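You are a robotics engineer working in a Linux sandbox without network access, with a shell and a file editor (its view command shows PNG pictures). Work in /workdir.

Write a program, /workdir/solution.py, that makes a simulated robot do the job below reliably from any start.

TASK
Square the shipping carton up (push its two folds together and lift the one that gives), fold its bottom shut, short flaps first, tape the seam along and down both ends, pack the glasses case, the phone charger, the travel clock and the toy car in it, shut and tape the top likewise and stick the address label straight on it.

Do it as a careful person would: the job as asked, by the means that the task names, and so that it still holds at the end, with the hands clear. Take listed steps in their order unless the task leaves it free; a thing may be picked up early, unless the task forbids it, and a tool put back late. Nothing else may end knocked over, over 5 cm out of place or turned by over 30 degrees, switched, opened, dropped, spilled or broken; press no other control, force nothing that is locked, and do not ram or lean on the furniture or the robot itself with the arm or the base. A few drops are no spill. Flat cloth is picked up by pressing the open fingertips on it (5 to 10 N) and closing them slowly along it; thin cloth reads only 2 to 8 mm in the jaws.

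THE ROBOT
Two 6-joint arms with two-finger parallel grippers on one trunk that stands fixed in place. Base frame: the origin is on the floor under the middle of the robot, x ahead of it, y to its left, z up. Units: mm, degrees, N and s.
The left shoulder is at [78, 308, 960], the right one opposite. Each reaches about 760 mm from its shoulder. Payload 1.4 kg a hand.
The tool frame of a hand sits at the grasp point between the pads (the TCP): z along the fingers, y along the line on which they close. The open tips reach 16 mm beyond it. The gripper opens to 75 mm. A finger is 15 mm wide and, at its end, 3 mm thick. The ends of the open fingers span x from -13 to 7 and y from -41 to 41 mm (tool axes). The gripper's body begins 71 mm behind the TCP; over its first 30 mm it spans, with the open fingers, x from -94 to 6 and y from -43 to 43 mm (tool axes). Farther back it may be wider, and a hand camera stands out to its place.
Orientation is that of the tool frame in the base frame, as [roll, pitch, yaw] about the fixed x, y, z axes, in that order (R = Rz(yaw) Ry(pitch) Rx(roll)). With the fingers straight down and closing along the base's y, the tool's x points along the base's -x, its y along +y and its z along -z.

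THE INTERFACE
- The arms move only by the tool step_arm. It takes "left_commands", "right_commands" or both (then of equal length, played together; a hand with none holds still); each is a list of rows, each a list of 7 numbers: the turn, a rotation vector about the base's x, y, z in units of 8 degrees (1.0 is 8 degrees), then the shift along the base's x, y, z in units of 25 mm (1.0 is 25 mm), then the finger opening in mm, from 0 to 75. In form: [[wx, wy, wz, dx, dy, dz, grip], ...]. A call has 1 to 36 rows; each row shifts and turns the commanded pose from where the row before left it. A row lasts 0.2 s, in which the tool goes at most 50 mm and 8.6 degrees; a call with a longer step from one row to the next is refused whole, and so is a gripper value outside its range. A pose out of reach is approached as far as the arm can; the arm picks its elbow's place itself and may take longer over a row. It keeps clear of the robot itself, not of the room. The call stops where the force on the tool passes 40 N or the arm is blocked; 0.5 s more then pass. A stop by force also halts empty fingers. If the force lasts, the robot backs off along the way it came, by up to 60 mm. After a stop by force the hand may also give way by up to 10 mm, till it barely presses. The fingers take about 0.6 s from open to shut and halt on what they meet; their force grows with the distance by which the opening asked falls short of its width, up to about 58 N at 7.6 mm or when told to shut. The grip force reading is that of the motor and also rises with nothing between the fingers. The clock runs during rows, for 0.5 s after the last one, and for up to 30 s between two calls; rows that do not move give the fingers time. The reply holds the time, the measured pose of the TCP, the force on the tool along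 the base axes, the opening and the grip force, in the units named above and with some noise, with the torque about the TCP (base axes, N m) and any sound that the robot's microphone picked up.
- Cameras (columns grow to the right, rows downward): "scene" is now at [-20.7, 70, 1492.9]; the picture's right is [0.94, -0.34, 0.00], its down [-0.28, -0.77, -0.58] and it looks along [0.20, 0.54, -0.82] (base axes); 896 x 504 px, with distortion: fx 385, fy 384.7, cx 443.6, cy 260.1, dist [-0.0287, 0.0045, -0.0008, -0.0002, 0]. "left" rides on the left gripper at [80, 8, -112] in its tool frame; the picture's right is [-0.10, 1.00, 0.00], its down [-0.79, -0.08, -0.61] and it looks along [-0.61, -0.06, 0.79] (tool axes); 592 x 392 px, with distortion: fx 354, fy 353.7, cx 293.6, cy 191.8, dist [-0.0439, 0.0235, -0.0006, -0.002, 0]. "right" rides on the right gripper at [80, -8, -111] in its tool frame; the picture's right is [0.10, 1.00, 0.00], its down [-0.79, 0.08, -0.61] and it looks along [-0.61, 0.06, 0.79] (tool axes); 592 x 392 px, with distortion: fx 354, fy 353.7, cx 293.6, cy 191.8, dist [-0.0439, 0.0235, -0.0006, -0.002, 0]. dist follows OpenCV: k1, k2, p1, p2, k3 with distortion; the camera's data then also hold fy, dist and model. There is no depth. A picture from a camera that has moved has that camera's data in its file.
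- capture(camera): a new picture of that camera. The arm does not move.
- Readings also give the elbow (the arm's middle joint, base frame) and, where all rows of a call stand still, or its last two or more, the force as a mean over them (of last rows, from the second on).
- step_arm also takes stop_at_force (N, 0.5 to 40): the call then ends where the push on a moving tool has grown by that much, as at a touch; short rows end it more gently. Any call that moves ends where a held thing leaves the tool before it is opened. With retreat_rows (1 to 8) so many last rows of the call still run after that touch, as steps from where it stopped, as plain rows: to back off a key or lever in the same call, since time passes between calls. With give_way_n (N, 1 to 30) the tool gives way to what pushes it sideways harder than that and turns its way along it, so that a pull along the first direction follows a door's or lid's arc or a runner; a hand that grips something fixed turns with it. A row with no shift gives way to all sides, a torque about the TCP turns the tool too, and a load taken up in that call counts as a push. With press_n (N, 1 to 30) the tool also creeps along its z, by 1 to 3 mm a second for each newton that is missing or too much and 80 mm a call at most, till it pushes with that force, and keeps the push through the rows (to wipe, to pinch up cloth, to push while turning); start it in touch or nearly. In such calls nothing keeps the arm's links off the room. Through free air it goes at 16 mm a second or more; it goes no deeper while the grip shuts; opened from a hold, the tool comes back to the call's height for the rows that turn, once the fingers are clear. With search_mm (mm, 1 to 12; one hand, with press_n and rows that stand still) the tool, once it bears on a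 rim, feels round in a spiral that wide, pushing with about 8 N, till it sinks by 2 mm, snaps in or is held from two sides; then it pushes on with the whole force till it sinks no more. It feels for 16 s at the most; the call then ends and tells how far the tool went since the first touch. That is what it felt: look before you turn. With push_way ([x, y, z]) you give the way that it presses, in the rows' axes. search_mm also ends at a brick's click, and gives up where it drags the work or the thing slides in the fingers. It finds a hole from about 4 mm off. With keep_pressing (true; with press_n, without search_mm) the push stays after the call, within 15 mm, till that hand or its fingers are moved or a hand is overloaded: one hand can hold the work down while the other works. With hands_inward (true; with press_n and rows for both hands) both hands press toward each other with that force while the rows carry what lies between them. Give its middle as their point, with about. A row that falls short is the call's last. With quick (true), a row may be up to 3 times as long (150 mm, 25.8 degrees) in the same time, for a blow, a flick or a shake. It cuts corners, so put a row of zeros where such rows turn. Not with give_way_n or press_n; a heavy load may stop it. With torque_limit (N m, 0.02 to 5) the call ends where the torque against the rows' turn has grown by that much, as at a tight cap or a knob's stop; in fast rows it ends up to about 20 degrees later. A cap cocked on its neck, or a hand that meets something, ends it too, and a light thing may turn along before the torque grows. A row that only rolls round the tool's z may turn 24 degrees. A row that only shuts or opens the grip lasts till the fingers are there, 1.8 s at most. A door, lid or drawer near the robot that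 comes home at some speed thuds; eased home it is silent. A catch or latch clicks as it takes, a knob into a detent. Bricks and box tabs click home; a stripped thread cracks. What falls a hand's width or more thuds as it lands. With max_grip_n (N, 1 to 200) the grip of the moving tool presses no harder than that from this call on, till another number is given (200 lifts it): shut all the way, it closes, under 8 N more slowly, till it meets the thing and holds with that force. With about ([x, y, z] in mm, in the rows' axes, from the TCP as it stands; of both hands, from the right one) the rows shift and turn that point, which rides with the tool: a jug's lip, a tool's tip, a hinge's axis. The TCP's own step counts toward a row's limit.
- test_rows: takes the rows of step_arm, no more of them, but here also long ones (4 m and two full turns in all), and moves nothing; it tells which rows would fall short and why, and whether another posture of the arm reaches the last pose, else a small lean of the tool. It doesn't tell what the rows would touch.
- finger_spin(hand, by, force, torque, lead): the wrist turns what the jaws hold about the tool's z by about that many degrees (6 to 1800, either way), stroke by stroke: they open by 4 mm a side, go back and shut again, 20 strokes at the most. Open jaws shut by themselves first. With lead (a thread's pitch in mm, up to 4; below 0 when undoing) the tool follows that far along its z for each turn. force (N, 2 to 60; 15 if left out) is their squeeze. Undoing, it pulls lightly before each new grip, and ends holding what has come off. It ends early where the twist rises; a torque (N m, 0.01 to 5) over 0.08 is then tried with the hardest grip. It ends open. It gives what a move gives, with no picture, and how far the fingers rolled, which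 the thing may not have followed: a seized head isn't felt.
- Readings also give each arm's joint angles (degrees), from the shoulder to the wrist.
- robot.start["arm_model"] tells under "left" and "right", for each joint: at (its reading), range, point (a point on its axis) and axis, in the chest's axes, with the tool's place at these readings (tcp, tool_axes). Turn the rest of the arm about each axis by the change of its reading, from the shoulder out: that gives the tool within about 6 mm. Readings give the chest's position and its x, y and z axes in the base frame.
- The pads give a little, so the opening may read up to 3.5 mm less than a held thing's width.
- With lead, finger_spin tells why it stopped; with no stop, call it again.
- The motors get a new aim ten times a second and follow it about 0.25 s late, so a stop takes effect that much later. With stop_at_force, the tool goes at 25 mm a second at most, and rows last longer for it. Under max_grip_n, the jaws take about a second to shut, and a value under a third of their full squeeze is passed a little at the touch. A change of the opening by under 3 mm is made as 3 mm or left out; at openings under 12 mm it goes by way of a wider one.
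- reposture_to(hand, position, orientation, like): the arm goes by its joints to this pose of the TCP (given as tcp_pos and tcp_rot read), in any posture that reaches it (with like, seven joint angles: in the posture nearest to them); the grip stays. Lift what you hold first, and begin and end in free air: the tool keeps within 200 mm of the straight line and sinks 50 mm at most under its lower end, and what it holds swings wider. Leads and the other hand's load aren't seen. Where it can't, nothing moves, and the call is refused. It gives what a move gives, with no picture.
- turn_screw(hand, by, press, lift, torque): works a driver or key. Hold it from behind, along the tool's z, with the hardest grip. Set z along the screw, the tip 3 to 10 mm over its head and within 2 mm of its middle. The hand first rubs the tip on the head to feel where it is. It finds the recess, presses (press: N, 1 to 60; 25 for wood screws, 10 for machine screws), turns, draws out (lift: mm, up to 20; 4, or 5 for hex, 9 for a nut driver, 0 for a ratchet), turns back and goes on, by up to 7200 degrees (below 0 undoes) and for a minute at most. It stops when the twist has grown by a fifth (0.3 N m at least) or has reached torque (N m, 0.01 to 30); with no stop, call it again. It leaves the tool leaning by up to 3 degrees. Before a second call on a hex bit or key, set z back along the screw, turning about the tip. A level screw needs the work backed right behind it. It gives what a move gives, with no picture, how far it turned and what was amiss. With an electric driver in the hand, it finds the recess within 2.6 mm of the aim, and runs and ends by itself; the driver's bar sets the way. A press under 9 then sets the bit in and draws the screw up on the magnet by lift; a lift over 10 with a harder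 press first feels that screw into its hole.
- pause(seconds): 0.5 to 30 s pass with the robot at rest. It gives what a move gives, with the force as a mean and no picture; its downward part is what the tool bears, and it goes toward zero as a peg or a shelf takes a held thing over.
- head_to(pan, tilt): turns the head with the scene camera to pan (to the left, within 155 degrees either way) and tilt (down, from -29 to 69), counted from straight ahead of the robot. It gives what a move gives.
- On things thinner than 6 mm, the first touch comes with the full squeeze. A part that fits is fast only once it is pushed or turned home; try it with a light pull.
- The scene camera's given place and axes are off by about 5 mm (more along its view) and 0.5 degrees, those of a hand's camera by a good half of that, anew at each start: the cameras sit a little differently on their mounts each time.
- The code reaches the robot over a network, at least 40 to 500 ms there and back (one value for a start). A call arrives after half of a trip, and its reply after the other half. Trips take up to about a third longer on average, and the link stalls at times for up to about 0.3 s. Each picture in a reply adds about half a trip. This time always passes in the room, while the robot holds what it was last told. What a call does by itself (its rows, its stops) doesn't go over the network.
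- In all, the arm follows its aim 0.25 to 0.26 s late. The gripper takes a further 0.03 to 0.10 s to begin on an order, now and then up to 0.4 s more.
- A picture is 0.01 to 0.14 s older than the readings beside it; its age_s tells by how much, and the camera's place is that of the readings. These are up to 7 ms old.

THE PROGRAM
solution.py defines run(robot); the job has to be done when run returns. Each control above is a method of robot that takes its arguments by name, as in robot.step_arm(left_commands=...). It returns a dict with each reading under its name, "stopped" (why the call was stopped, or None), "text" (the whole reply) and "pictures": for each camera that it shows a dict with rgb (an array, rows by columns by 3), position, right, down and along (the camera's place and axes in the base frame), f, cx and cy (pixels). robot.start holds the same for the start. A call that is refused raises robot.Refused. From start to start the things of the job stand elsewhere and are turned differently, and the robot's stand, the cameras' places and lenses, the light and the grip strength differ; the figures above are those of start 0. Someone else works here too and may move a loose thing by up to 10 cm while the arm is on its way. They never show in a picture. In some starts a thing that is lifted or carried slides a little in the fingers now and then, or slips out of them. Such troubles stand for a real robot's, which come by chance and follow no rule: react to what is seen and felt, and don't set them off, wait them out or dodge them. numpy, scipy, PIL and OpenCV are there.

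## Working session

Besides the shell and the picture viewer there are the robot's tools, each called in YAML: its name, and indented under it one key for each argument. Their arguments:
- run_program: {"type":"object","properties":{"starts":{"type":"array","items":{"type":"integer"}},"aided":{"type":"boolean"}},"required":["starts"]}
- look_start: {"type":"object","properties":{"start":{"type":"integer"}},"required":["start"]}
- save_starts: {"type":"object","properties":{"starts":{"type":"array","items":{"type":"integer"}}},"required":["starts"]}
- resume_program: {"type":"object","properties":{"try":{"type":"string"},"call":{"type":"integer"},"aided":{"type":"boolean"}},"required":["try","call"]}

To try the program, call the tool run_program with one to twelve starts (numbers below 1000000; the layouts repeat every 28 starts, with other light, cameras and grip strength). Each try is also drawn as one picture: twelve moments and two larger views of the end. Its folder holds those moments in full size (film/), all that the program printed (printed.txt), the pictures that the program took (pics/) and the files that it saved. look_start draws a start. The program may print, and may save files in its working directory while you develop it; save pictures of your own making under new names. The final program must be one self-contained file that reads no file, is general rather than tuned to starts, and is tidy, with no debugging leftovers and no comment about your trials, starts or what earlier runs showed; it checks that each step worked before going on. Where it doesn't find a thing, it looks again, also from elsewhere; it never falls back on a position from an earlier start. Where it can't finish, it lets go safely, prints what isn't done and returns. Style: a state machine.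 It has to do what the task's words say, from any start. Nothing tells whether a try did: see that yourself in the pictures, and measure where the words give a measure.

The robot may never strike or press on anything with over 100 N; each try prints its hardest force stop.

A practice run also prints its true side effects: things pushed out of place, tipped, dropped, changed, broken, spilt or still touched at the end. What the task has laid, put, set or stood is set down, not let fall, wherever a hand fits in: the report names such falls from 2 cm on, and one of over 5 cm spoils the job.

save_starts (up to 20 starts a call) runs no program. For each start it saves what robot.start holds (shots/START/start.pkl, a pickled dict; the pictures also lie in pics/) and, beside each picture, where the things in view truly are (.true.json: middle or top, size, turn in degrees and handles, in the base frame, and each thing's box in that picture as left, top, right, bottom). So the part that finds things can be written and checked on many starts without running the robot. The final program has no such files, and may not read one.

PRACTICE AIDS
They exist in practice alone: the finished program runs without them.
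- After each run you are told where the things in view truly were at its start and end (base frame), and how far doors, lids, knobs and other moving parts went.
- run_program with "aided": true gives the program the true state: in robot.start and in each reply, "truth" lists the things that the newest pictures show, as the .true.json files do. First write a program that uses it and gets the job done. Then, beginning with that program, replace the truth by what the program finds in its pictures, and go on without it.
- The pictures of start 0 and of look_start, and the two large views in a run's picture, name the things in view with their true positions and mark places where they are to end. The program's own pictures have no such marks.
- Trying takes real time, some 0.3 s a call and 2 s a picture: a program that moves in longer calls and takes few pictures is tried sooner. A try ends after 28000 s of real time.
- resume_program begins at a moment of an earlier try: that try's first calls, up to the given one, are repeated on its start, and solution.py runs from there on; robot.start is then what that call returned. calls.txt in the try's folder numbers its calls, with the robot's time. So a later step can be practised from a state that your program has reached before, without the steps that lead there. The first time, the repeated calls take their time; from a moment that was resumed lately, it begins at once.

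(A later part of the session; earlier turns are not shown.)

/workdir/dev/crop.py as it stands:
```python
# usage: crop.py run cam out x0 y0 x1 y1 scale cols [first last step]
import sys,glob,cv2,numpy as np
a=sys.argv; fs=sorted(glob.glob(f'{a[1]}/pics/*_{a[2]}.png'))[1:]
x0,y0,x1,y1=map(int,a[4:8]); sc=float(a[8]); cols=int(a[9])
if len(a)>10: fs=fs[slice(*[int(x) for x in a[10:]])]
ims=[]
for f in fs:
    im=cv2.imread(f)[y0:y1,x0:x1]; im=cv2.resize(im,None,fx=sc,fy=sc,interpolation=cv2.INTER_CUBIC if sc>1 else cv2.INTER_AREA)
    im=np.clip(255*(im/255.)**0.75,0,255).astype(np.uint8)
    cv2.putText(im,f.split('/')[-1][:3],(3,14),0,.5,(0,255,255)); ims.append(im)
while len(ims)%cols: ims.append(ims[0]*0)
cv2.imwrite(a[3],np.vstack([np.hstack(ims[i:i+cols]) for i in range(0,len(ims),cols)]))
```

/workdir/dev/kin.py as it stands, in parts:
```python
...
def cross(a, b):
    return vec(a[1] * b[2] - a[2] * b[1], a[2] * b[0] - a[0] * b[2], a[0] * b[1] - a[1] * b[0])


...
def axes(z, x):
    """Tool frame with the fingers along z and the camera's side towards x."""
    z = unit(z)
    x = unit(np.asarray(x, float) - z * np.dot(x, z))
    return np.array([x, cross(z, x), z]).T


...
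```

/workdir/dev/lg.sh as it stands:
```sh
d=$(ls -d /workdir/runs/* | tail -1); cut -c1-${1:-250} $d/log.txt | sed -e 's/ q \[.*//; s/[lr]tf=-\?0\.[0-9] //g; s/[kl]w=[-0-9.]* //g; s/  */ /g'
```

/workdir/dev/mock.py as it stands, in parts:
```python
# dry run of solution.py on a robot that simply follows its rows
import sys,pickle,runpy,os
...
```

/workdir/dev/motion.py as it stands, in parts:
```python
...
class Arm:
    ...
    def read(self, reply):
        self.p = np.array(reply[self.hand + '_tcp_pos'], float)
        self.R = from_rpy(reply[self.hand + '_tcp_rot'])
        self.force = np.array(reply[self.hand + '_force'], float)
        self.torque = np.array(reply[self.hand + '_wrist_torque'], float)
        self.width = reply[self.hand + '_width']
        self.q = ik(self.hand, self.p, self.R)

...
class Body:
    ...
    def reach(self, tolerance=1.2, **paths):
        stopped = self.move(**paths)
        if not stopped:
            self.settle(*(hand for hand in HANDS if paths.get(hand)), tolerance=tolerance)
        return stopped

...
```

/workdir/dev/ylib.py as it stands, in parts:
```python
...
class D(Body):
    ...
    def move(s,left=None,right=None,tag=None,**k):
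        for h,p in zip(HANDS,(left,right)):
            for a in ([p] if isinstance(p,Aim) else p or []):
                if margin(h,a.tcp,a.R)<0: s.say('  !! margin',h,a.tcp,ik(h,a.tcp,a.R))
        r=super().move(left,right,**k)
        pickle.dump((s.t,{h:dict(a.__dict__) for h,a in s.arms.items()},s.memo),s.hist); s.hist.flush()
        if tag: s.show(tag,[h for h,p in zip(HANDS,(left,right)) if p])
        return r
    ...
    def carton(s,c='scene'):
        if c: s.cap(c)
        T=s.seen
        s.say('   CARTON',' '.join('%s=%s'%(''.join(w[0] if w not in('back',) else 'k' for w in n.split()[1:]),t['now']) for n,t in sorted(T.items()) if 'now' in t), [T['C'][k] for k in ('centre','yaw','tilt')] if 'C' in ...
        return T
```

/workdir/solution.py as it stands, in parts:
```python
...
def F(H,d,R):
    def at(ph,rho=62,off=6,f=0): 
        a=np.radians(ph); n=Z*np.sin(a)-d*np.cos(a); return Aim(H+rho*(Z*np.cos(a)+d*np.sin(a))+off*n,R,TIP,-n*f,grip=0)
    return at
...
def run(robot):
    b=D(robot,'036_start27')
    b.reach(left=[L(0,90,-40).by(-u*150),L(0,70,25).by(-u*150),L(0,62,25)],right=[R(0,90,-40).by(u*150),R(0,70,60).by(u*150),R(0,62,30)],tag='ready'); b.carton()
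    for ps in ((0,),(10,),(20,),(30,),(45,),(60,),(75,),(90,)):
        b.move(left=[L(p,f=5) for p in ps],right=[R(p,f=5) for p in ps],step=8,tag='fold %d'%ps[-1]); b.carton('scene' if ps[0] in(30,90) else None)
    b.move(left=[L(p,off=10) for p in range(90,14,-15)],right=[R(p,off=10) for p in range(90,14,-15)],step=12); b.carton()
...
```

```bash
cd /workdir && d=$(ls -d runs/* | tail -1); dev/lg.sh; python3 dev/crop.py $d scene /tmp/a.png 220 100 540 380 0.9 4
```

```text
ready 367.9 l [568. 83.7 985.3] e [0.2 0.9 6.3] [-0.1 -0.7 -0.2] F [-4.3 0.2 -1.4] w 0.0
ready 367.9 r [366.1 15.4 980. ] e [-3.4 0.2 1. ] [-0.1 0. 0.1] F [-1.4 -1.8 -1.1] w 0.0
 CARTON kbf=-4.6 ktf=1.3 fbf=0.0 ftf=0.1 lbf=84.8 rbf=74.4 rw=87.4 [[395.0, 37.0, 866.0], -76.0, 90]
fold 0 373.8 l [540.3 78.1 979.3] e [-9.1 -0.1 0.3] [-0.3 1.8 -0.7] F [6.4 1.4 1. ] w 0.0
fold 0 373.8 r [403.8 19. 984.9] e [11. -2. 5.9] [ 0.7 -2.5 -1.2] F [-3.8 -2.2 1.3] w 0.0
 CARTON kbf=8.0 ktf=1.2 fbf=12.5 ftf=0.2 lbf=84.8 rbf=74.6 rw=89.3 [[397.0, 33.0, 866.0], -74.0, 90]
fold 10 374.9 l [539. 80.2 979.8] e [0.1 4.7 0.7] [ 0.1 -0.8 0.1] F [5.7 2.3 1.8] w 0.0
fold 10 374.9 r [405.3 18. 984.5] e [ 1.9 -5.6 5.4] [-0.2 -1.2 -0.9] F [-8.3 -4.4 2.2] w 0.0
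 CARTON kbf=8.2 ktf=1.1 fbf=12.6 ftf=0.2 lbf=84.8 rbf=74.7 rw=89.3 [[397.0, 32.0, 866.0], -73.0, 90]
fold 20 376.1 l [538.1 81.7 980. ] e [9.6 8.7 2.7] [ 0.7 -2.8 1.2] F [10.2 3.4 2.3] w 0.0
fold 20 376.1 r [406. 17.5 984.2] e [-7.7 -8.7 6.9] [-1.1 0.8 -0.5] F [-10.5 -4.5 1.6] w 0.0
 CARTON kbf=8.4 ktf=1.1 fbf=12.7 ftf=0.2 lbf=84.8 rbf=74.8 rw=89.3 [[397.0, 31.0, 866.0], -72.0, 90]
fold 30 377.2 l [538.6 83.2 980.3] e [20.1 12.7 6.6] [ 1. -5.6 2. ] F [8.1 3.9 3. ] w 0.0
fold 30 377.2 r [407.4 18.1 983.8] e [-16.2 -10.6 10.1] [-1.2 2.5 0.1] F [-11.6 -6.8 3.9] w 0.0
 CARTON kbf=8.4 ktf=1.1 fbf=13.2 ftf=0.1 lbf=84.8 rbf=75.0 rw=89.3 [[398.0, 32.0, 866.0], -72.0, 90]
fold 45 379.0 l [540. 83.7 981. ] e [34.9 16.6 15.9] [ 1.2 -8.9 3.6] F [9.3 4.9 5.4] w 0.0
fold 45 379.0 r [408.9 18.6 983.4] e [-28.2 -13.4 18.3] [-1.3 4.8 0.3] F [-12.5 -7.6 8.8] w 0.0
 CARTON kbf=8.2 ktf=1.1 fbf=14.1 ftf=0.1 lbf=84.8 rbf=75.3 rw=89.2 [[398.0, 32.0, 866.0], -72.0, 90]
fold 60 380.3 l [543.2 84.5 982.2] e [48.8 20. 29. ] [ 1. -12.9 4.9] F [11.3 4.3 7.1] w 0.0
fold 60 380.3 r [411.5 20. 982.4] e [-36.4 -14.8 29.2] [-0.7 5.8 0.8] F [-13.1 -8.6 12.5] w 0.0
 CARTON kbf=7.2 ktf=1.3 fbf=15.7 ftf=-0.2 lbf=84.8 rbf=75.6 rw=88.9 [[399.0, 32.0, 866.0], -71.0, 90]
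fold 75 381.6 l [545.9 85.4 982.5] e [58.9 22.8 43.7] [ 0.8 -15.4 6.3] F [10.7 5.3 9.3] w 0.0
fold 75 381.6 r [414.1 21.5 981.2] e [-41.1 -15.1 42.4] [0.2 6.3 1.1] F [-13.2 -10.3 17.1] w 0.0
 CARTON kbf=6.1 ktf=1.7 fbf=17.4 ftf=-0.6 lbf=84.8 rbf=76.0 rw=88.5 [[400.0, 33.0, 866.0], -71.0, 90]
fold 90 383.0 l [555.2 88.2 982.1] e [71.8 26.5 59.1] [ 0.4 -19.2 7.4] F [ 6.5 6.9 13.6] w 0.0
fold 90 383.0 r [421.4 26.7 979.8] e [-37.4 -10.7 56.8] [2.6 5.2 1.6] F [ -9.2 -11.4 21.4] w 0.0
 CARTON kbf=6.1 ktf=8.1 fbf=18.2 ftf=-7.0 lbf=85.0 rbf=76.5 rw=88.5 [[408.0, 36.0, 866.0], -71.0, 90]
 CARTON kbf=4.9 ktf=-0.4 fbf=11.7 ftf=2.1 lbf=84.8 rbf=77.0 rw=88.3 [[397.0, 32.0, 866.0], -72.0, 90]
```

View /tmp/a.png

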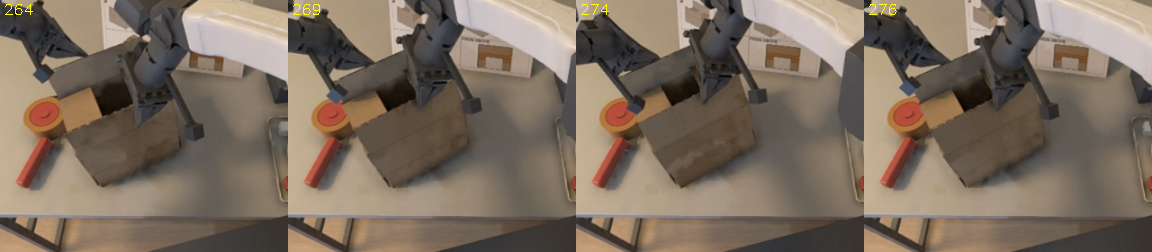

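```bash
cd /workdir
python3 - <<'E'
s=open('solution.py').read()
s=s.replace("""    b.reach(left=[L(0,90,-40)""","""    H=vec(497,-56,913); S=axes(-Z,-v)
    def J(d,z,w): return Aim(H-u*(d-w/2)+Z*z,S,TIP,grip=w)
    b.reach(right=[J(-10,40,75),J(48,35,75)],tag='over')
    for a in ((48,0,75),(42,-25,60),(32,-42,40),(27,-44,30)):
        b.move(right=J(*a).by(push=-Z*4),step=6,rest=1,tag=str(a)); b.carton(None if a[1] else 'scene')
    b.move(right=[J(42,-25,60),J(48,30,75),J(-30,60,0)]); T=b.carton()
    global L,R
    u2=rot(Z,T['C']['yaw'])@X; v2=cross(Z,u2)
    L,R=F(vec(*T['C back bottom flap']['pivot'])-u2*5,-v2,axes(v*.2+u*.9-Z,-v)),F(vec(*T['C front bottom flap']['pivot'])+u2*5,v2,axes(-u*.7+v*.3-Z,-v))
    b.reach(left=[L(0,90,-40)""").replace("for ps in ((0,),(10,),(20,),(30,),(45,),(60,),(75,),(90,)):","for ps in ((0,),(15,),(30,),(45,),(60,),(75,),(90,)):")
s=s.replace("    global L,R\n","")
open('solution.py','w').write(s)
E
```

```text
(no output)
```

resume_program:
  try: "036_start27"
  call: 212
  aided: true

```text
start 27: the program ran to its end; ended at 403 s after 29 calls; force stops 0; side effects: none; picture: runs/038_start27/film.png
truly, at the start (base frame, mm): shipping carton middle [448.0, 25.0, 742.0], turned -88.0 degrees; glasses case middle [306.0, -433.0, 762.0], turned 170.0 degrees; shipping carton inside top [404.0, 24.0, 818.0], turned -88.0 degrees; phone charger middle [401.0, -361.0, 758.0], turned 164.0 degrees; travel clock middle [328.0, -342.0, 772.0], turned 173.0 degrees; toy car middle [252.0, -325.0, 763.0], turned 171.0 degrees; address label middle [514.0, -417.0, 815.0], turned -96.0 degrees; lost property tray middle [316.0, -388.0, 747.0], turned 168.0 degrees; shipping carton left bottom flap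 middle [362.0, 58.0, 748.0], turned to 0.0 degrees (shut 90.0, open 0.0); shipping carton front bottom flap middle [359.0, 22.0, 742.0], turned to 0.0 degrees (shut 90.0, open 0.0); shipping carton back bottom flap middle [364.0, -127.0, 751.0], turned to 0.0 degrees (shut 90.0, open 0.0); shipping carton right bottom flap middle [369.0, -162.0, 744.0], turned to -0.0 degrees (shut 90.0, open 0.0); shipping carton left wall middle [447.0, 60.0, 748.0], turned to 2.0 degrees (shut 90.0, open 0.0); shipping carton right wall middle [453.0, -160.0, 744.0], turned to 2.0 degrees (shut 90.0, open 0.0); label feeder middle [540.0, -420.0, 777.0], turned -96.0 degrees; shipping carton back wall middle [452.0, -125.0, 751.0], turned to 178.0 degrees (shut 90.0, open 0.0)
truly, at the end (base frame, mm): shipping carton middle [305.0, 51.0, 866.0], turned -65.0 degrees; glasses case middle [306.0, -433.0, 762.0], turned 170.0 degrees; shipping carton inside top [374.0, 84.0, 911.0], turned -65.0 degrees; toy car middle [252.0, -325.0, 763.0], turned 171.0 degrees; shipping carton back bottom flap middle [448.0, 111.0, 955.0], turned to -2.4 degrees (shut 90.0, open 0.0); shipping carton back wall middle [447.0, 110.0, 866.0], turned to 92.6 degrees (shut 90.0, open 0.0); shipping carton right bottom flap middle [409.0, 13.0, 924.0], turned to 74.1 degrees (shut 90.0, open 0.0); shipping carton left bottom flap middle [343.0, 147.0, 917.0], turned to 84.7 degrees (shut 90.0, open 0.0); shipping carton left wall middle [329.0, 182.0, 866.0], turned to 87.4 degrees (shut 90.0, open 0.0); shipping carton right wall middle [423.0, -21.0, 866.0], turned to 87.4 degrees (shut 90.0, open 0.0); shipping carton back top flap middle [446.0, 110.0, 778.0], turned to 0.7 degrees (shut 90.0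, open 0.0); shipping carton front bottom flap middle [305.0, 51.0, 955.0], turned to 0.0 degrees (shut 90.0, open 0.0); red tape gun middle [549.0, 262.0, 769.0], turned -29.0 degrees; shipping carton left top flap middle [329.0, 182.0, 782.0], turned to 0.0 degrees (shut 90.0, open 0.0); shipping carton right top flap middle [423.0, -21.0, 782.0], turned to -0.0 degrees (shut 90.0, open 0.0); shipping carton front top flap middle [305.0, 51.0, 778.0], turned to 0.8 degrees (shut 90.0, open 0.0)
truly, parts that move: shipping carton left bottom flap turns from 90 (shut) to 0 (open) degrees: 0 at the start, 0 to 84.8 on the way, 84.7 at the end; shipping carton front bottom flap turns from 90 (shut) to 0 (open) degrees: 0 at the start, 0 to 0 on the way, 0 at the end; shipping carton back bottom flap turns from 90 (shut) to 0 (open) degrees: 0 at the start, -4.6 to 0 on the way, -2.4 at the end; shipping carton right bottom flap turns from 90 (shut) to 0 (open) degrees: -0 at the start, -0 to 74.4 on the way, 74.1 at the end; shipping carton left wall turns from 90 (shut) to 0 (open) degrees: 2 at the start, 2 to 87.7 on the way, 87.4 at the end; shipping carton right wall turns from 90 (shut) to 0 (open) degrees: 2 at the start, 2 to 87.7 on the way, 87.4 at the end; shipping carton back wall turns from 90 (shut) to 0 (open) degrees: 178 at the start, 92.3 to 178 on the way, 92.6 at the end; shipping carton left top flap turns from 90 (shut) to 0 (open) degrees: 0 at the start, 0 to 0 on the way, 0 at the end
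```

```bash
cd /workdir && d=$(ls -d runs/* | tail -1); dev/lg.sh; python3 dev/crop.py $d scene /tmp/a.png 220 100 540 380 0.9 3
```

```text
 !! margin right [ 508.5 -102.1 969. ] [ 23. 64.1 -41. 102.1 90. 9. ]
 !! margin right [494.5 -45.8 964. ] [ 29. 65.1 -49.8 101.2 90. 15. ]
over 366.1 r [486.1 -50.5 895. ] e [ -8.4 -4.7 -53. ] [ 4. -7.9 -0.4] F [-2.7 -2.1 -0.9] w 74.9
 !! margin right [494.5 -45.8 964. ] [ 29. 65.1 -49.8 101.2 90. 15. ]
 !! margin right [494.5 -45.8 964. ] [ 29. 65.1 -49.8 101.2 90. 15. ]
 !! margin right [494.5 -45.8 964. ] [ 29. 65.1 -49.8 101.2 90. 15. ]
 !! margin right [494.5 -45.8 964. ] [ 29. 65.1 -49.8 101.2 90. 15. ]
 !! margin right [494.5 -45.8 929. ] [ 29. 68.3 -35.9 98. 90. 15. ]
(48, 0, 75) 372.3 r [483.2 -52.4 864.5] e [-11.3 -6.6 -48.5] [ 2.4 -4.9 0.6] F [-2.5 -1.6 0.1] w 74.9
 CARTON kbf=-4.1 fbf=0.0 ftf=0.1 lbf=84.7 rbf=74.3 rw=87.4 [[379.0, 79.0, 866.0], -73.0, 90]
 !! margin right [494.1 -44.4 904. ] [ 29.2 70.7 -27.5 95.6 90. 15.2]
(42, -25, 60) 374.8 r [479.2 -51.2 844.8] e [-14.9 -6.9 -43.2] [ 1.3 -3.1 0.5] F [-1.6 -1.2 -0.8] w 60.1
 CARTON kbf=-4.1 fbf=0.0 ftf=0.1 lbf=84.7 rbf=74.2 rw=87.5 [[379.0, 80.0, 866.0], -72.0, 90]
 !! margin right [494.1 -44.4 887. ] [ 29.2 72.3 -22.1 93.9 90. 15.2]
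(32, -42, 40) 376.3 r [469.1 -60.8 824.5] e [-25. -16.4 -46.5] [-0.6 0.5 0. ] F [ 1.6 0.8 -1. ] w 40.0
 CARTON kbf=-4.1 fbf=0.0 ftf=0.1 lbf=84.7 rbf=74.2 rw=87.5 [[379.0, 80.0, 866.0], -72.0, 90]
 !! margin right [494.1 -44.4 885. ] [ 29.2 72.5 -21.5 93.7 90. 15.2]
(27, -44, 30) 377.5 r [470. -56.8 828.3] e [-24. -12.4 -40.7] [-0.3 -0.2 0.4] F [-1.4 -1.1 -0.8] w 29.9
 CARTON kbf=-4.1 fbf=0.0 ftf=0.1 lbf=84.7 rbf=74.2 rw=87.5 [[379.0, 80.0, 866.0], -72.0, 90]
 !! margin right [494.1 -44.4 904. ] [ 29.2 70.7 -27.5 95.6 90. 15.2]
 !! margin right [494.5 -45.8 959. ] [ 29. 65.5 -47.7 100.7 90. 15. ]
 !! margin right [504.3 -85.1 989. ] [ 24.9 62.5 -52.7 103.8 90. 10.9]
 CARTON kbf=-4.1 ktf=1.2 fbf=0.0 ftf=0.1 lbf=84.7 rbf=74.2 rw=87.7 [[377.0, 88.0, 866.0], -72.0, 90]
ready 384.0 l [544.4 143.1 979.9] e [-1.8 -0.3 0.9] [-0.1 -0.2 -0.4] F [-5.1 -0.3 -1.4] w 0.0
ready 384.0 r [ 296.5 28.5 1247.9] e [-53.5 -45.4 268.9] [ 13. -15.1 0.4] F [ 0.7 -0.2 0.6] w 0.0
 CARTON kbf=-4.1 ktf=1.2 fbf=0.0 lbf=84.7 rbf=74.2 rw=87.7 [[377.0, 88.0, 866.0], -72.0, 90]
fold 0 390.2 l [504.1 127.7 976.8] e [-24.1 -9.9 -2.2] [-1.2 5.5 -1.7] F [ 0.9 0.8 -0.3] w 0.0
fold 0 390.2 r [ 428.5 115.2 1433.6] e [ 55.7 33.8 454.6] [ 54. -67. -2.] F [-2.5 -1.3 -3.4] w 0.0
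 CARTON kbf=-3.4 ktf=1.2 fbf=0.0 lbf=84.7 rbf=74.2 rw=87.4 [[351.0, 71.0, 866.0], -69.0, 90]
fold 15 391.6 l [486.2 124. 972.6] e [-26.5 -8.6 -5.8] [-1.2 6.2 -2. ] F [3. 0.3 0.3] w 0.0
fold 15 391.6 r [ 484.1 139.1 1398. ] e [ 95.8 52.7 419.6] [ 52.8 -68.7 -3.5] F [-1.9 -1.4 -1.3] w 0.0
 CARTON kbf=-3.1 ktf=1.1 fbf=0.0 lbf=84.7 rbf=74.2 rw=87.4 [[335.0, 65.0, 866.0], -68.0, 90]
fold 30 392.9 l [470.8 122.6 962.4] e [-27.1 -5.2 -11.3] [-0.3 6.6 -1.8] F [2.3 0.1 0.3] w 0.0
fold 30 392.9 r [ 518.8 155.1 1340.9] e [115.7 63.9 367.2] [ 47.6 -64.7 -3.6] F [2.7 3.5 3. ] w 0.0
 CARTON kbf=-2.9 ktf=1.0 fbf=0.0 ftf=0.2 lbf=84.7 rbf=74.2 rw=87.4 [[321.0, 59.0, 866.0], -67.0, 90]
fold 45 394.6 l [459.9 121.5 949.2] e [-24.9 -2. -15.9] [ 1. 6.6 -1.4] F [2.7 1.3 0.7] w 0.0
fold 45 394.6 r [ 541.5 167. 1289.2] e [125.3 71.5 324.1] [ 43.4 -60.5 -3.4] F [-3. -2.3 -2.4] w 0.0
 CARTON kbf=-2.8 ktf=0.8 fbf=0.0 ftf=0.5 lbf=84.7 rbf=74.2 rw=87.4 [[313.0, 56.0, 866.0], -67.0, 90]
fold 60 396.0 l [452.5 122.2 933.8] e [-21.7 2.2 -19.4] [ 1.9 6. -0.8] F [2.6 0.1 0.3] w 0.0
fold 60 396.0 r [ 557. 175.2 1245.9] e [130.3 76.3 292.7] [ 40.2 -57.6 -3.2] F [-0.5 0.4 0.5] w 0.0
 CARTON kbf=-2.7 ktf=0.7 fbf=0.0 ftf=0.8 lbf=84.7 rbf=74.2 rw=87.4 [[307.0, 53.0, 866.0], -66.0, 90]
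fold 75 397.5 l [449.2 124.4 917.2] e [-17.7 6.6 -21.6] [ 2.7 5.2 -0.1] F [-0.6 0.8 0.5] w 0.0
fold 75 397.5 r [ 564.2 185.1 1218.3] e [130.1 83.8 279.4] [ 39. -56. -2.5] F [-1.8 -0.2 -0.4] w 0.0
 CARTON kbf=-2.5 ktf=0.7 fbf=0.0 ftf=0.8 lbf=84.7 rbf=74.1 rw=87.4 [[305.0, 51.0, 866.0], -65.0, 90]
fold 90 398.8 l [451.3 126. 901. ] e [-12.2 9.4 -22. ] [3.3 3.6 0.5] F [0.7 0.3 0.4] w 0.0
fold 90 398.8 r [ 567.3 186. 1211.4] e [129.8 83.5 288.4] [ 38.8 -56. -2. ] F [-1.6 -0.4 1.2] w 0.0
 CARTON kbf=-2.4 ktf=0.7 fbf=0.0 ftf=0.8 lbf=84.7 rbf=74.1 rw=87.4 [[305.0, 51.0, 866.0], -65.0, 90]
 CARTON kbf=-2.4 ktf=0.7 fbf=0.0 ftf=0.8 lbf=84.7 rbf=74.1 rw=87.4 [[305.0, 51.0, 866.0], -65.0, 90]
```

View /tmp/a.png

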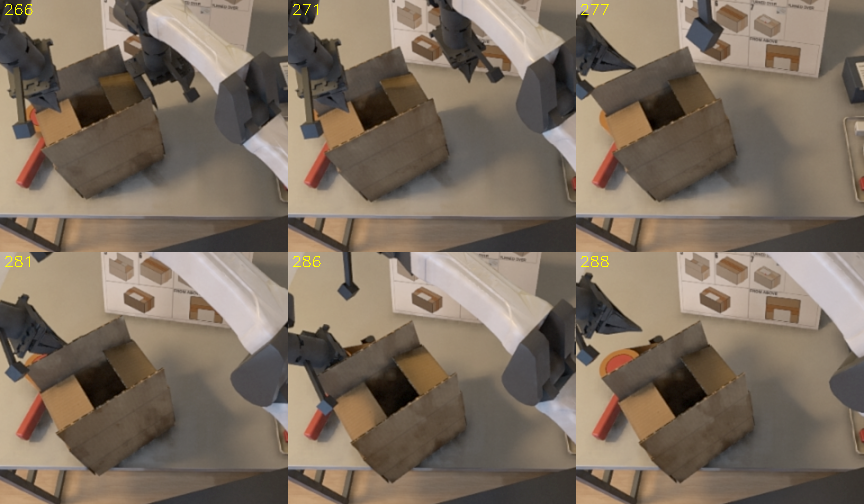

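```bash
cd /workdir && cat solution.py && cat dev/motion.py
```

```text
import sys; sys.path.insert(0,'/workdir/dev')
from gunlib import *
def F(H,d,R):
    def at(ph,rho=62,off=6,f=0): 
        a=np.radians(ph); n=Z*np.sin(a)-d*np.cos(a); return Aim(H+rho*(Z*np.cos(a)+d*np.sin(a))+off*n,R,TIP,-n*f,grip=0)
    return at
u=rot(Z,-76)@X; v=cross(Z,u)
L,R=F(vec(546,67,917)-u*10,-v,axes(v*.2+u*.9-Z,-v)),F(vec(395,37,917)+u*15,v,axes(-u*.6+v*.3-Z,-v))
def run(robot):
    b=D(robot,'036_start27')
    H=vec(497,-56,913); S=axes(-Z,-v)
    def J(d,z,w): return Aim(H-u*(d-w/2)+Z*z,S,TIP,grip=w)
    b.reach(right=[J(-10,40,75),J(48,35,75)],tag='over')
    for a in ((48,0,75),(42,-25,60),(32,-42,40),(27,-44,30)):
        b.move(right=J(*a).by(push=-Z*4),step=6,rest=1,tag=str(a)); b.carton(None if a[1] else 'scene')
    b.move(right=[J(42,-25,60),J(48,30,75),J(-30,60,0)]); T=b.carton()
    u2=rot(Z,T['C']['yaw'])@X; v2=cross(Z,u2)
    L,R=F(vec(*T['C back bottom flap']['pivot'])-u2*5,-v2,axes(v*.2+u*.9-Z,-v)),F(vec(*T['C front bottom flap']['pivot'])+u2*5,v2,axes(-u*.7+v*.3-Z,-v))
    b.reach(left=[L(0,90,-40).by(-u*150),L(0,70,25).by(-u*150),L(0,62,25)],right=[R(0,90,-40).by(u*150),R(0,70,60).by(u*150),R(0,62,30)],tag='ready'); b.carton()
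    for ps in ((0,),(15,),(30,),(45,),(60,),(75,),(90,)):
        b.move(left=[L(p,f=5) for p in ps],right=[R(p,f=5) for p in ps],step=8,tag='fold %d'%ps[-1]); b.carton('scene' if ps[0] in(30,90) else None)
    b.move(left=[L(p,off=10) for p in range(90,14,-15)],right=[R(p,off=10) for p in range(90,14,-15)],step=12); b.carton()
if __name__=='__main__':
  from shape import *
  for a,c in ((L(0,90,-40).by(-u*150),R(0,90,-40).by(u*150)),(L(0,70,25).by(-u*150),R(0,70,60).by(u*150)),(L(0,62,25),R(0,62,30)),(L(45),R(45)),(L(90),R(90))):
    print(margin('left',a.tcp,a.R),margin('right',c.tcp,c.R),gap_between(arm_balls('left',a.tcp,a.R,0),arm_balls('right',c.tcp,c.R,0)))
from kin import *
from dataclasses import dataclass, field, replace

STIFFNESS = vec(80, 80, 80, 10, 10, 10)          # N m per radian
SLACK = vec(0.2, 0.7, 0.45, 0.3, 0.4, 0.33)      # degrees by which friction holds each joint back
TIP = vec(0, 0, 16)
NONE = np.zeros(3)


@dataclass
class Aim:
    """Where a point of the tool is to be, and with what force it is to push there."""
    point: np.ndarray
    R: np.ndarray
    at: np.ndarray = field(default_factory=NONE.copy)
    push: np.ndarray = field(default_factory=NONE.copy)
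    grip: float = None

    @property
    def tcp(self):
        return self.point - self.R @ self.at

    @property
    def wrench(self):
        return np.r_[self.push, np.cross(self.R @ self.at, self.push)]

    def by(self, shift=NONE, **changes):
        return replace(self, point=self.point + shift, **changes)


class Arm:
    """One arm's readings, and the command that brings its soft joints to an aim."""

    def __init__(self, hand, reply):
        self.hand = hand
        self.read(reply)
        self.grip = round(self.width)
        self.load = (0.0, NONE)
        self.forget()

    def read(self, reply):
        self.p = np.array(reply[self.hand + '_tcp_pos'], float)
        self.R = from_rpy(reply[self.hand + '_tcp_rot'])
        self.force = np.array(reply[self.hand + '_force'], float)
        self.torque = np.array(reply[self.hand + '_wrist_torque'], float)
        self.width = reply[self.hand + '_width']
        self.q = ik(self.hand, self.p, self.R)

    def here(self, at=NONE):
        return Aim(self.p + self.R @ at, self.R, at)

    def forget(self):
        """After a stop the robot commands the pose that the tool has got to."""
        self.aim = self.here()
        self.way = np.zeros(6)
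        self.bias = np.zeros(6)
        self.command = fk(self.hand, self.q + self.give(self.q, self.R, np.zeros(6)))[4:]

    def give(self, q, R, wrench):
        """Degrees by which the joints yield to the load in the hand and to a push."""
        weight, centre = self.load
        wrench = wrench + np.r_[Z * weight, np.cross(R @ centre, Z * weight)]
        if not wrench.any():
            return np.zeros(6)
        return np.degrees(jacobian(self.hand, q).T @ wrench / 1000 / STIFFNESS)

    def rows_needed(self, aim, step, turn):
        return max(np.linalg.norm(aim.tcp - self.aim.tcp) / step,
                   np.linalg.norm(rotvec(aim.R @ self.aim.R.T)) / turn,
                   np.linalg.norm(aim.push - self.aim.push) / 2.5, 1)

    def rows_to(self, aim, count):
        old, rows = self.aim, []
        if aim.grip is not None:
            self.grip = aim.grip
        begin, swing = old.tcp + old.R @ aim.at, rotvec(aim.R @ old.R.T)
        last = ik(self.hand, old.tcp, old.R)
        for s in np.arange(1, count + 1) / count:
            R = from_rotvec(swing * s) @ old.R
            q = ik(self.hand, begin + (aim.point - begin) * s - R @ aim.at, R)
            self.way = np.clip(self.way + (q - last) / 0.15, -1, 1)
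            wrench = old.wrench + (aim.wrench - old.wrench) * s
            wanted = q + self.bias + SLACK * self.way + self.give(q, R, wrench)
            rows.append(self.row_to(*fk(self.hand, np.clip(wanted, Q_LOW, Q_HIGH))[4:]))
            last = q
        self.aim = replace(aim, grip=None)
        return rows

    def row_to(self, p, R):
        shift, swing = p - self.command[0], rotvec(R @ self.command[1].T)
        share = min(1.0, 49 / max(np.linalg.norm(shift), 1e-9), 8.5 / max(np.linalg.norm(swing), 1e-9))
        self.command = (self.command[0] + shift * share, from_rotvec(swing * share) @ self.command[1])
        return [float(v) for v in (*swing * share / 8, *shift * share / 25, self.grip)]

    def miss(self):
        return ik(self.hand, self.aim.tcp, self.aim.R) - self.q

    def correct(self):
        """Shift the command by what the joints have missed, and by their slack where they must turn back."""
        miss = self.miss()
        way = np.sign(miss) * (abs(miss) > 0.06)
        self.bias += miss * abs(way)
        self.way = np.where(way * self.way < 0, 0.5 * way, self.way)

    def is_there(self, tolerance):
        return (np.linalg.norm(self.here(self.aim.at).point - self.aim.point) < tolerance
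                and np.linalg.norm(rotvec(self.aim.R @ self.R.T)) < tolerance)


class Body:
    """Both arms and the cameras."""

    def __init__(self, robot):
        self.robot = robot
        reply = robot.start if 'left_tcp_pos' in robot.start else robot.pause(seconds=0.5)
        self.arms = {hand: Arm(hand, reply) for hand in HANDS}
        self.left, self.right = self.arms.values()

    def take(self, reply):
        for arm in self.arms.values():
            arm.read(reply)
        return reply

    def move(self, left=None, right=None, step=30.0, turn=6.0, rest=0, **options):
        """Lead the hands through their aims, in time with each other; tell why the robot stopped, if it did."""
        paths = {hand: [path] if isinstance(path, Aim) else list(path)
                 for hand, path in zip(HANDS, (left, right)) if path}
        rows = {hand: [] for hand in paths}
        for k in range(max(map(len, paths.values()))):
            aims = {hand: path[min(k, len(path) - 1)] for hand, path in paths.items()}
            count = math.ceil(max(self.arms[hand].rows_needed(aim, step, turn) for hand, aim in aims.items()))
            for hand, aim in aims.items():
                rows[hand] += self.arms[hand].rows_to(aim, count)
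        for hand in rows:
            rows[hand] += [[0.0] * 6 + [float(self.arms[hand].grip)]] * rest
        stopped = None
        for k in range(0, len(rows[hand]), 36):
            part = {hand + '_commands': rows[hand][k:k + 36] for hand in rows}
            reply = self.take(self.robot.step_arm(**part, **options))
            stopped = reply['stopped'] or ('out of reach' if 'out of reach' in reply['text'] else None)
            if stopped:
                break
        if stopped or 'stop_at_force' in options:
            for arm in self.arms.values():
                arm.forget()
        return stopped

    def settle(self, *hands, tolerance=1.2, tries=4):
        """Bring hands that are in free air exactly to their aims."""
        for _ in range(tries):
            astray = [self.arms[hand] for hand in hands if not self.arms[hand].is_there(tolerance)]
            if not astray:
                return
            for arm in astray:
                arm.correct()
            self.move(**{arm.hand: arm.aim for arm in astray})

    def reach(self, tolerance=1.2, **paths):
        stopped = self.move(**paths)
        if not stopped:
            self.settle(*(hand for hand in HANDS if paths.get(hand)), tolerance=tolerance)
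        return stopped

    def feel(self, hand, way, depth, force=4.0):
        """Go on along a way till something is met; tell where the aimed point of the tool is then."""
        arm = self.arms[hand]
        at = arm.aim.at
        self.move(**{hand: arm.aim.by(way * (depth + 45))}, step=4, stop_at_force=force)
        return arm.here(at).point
```

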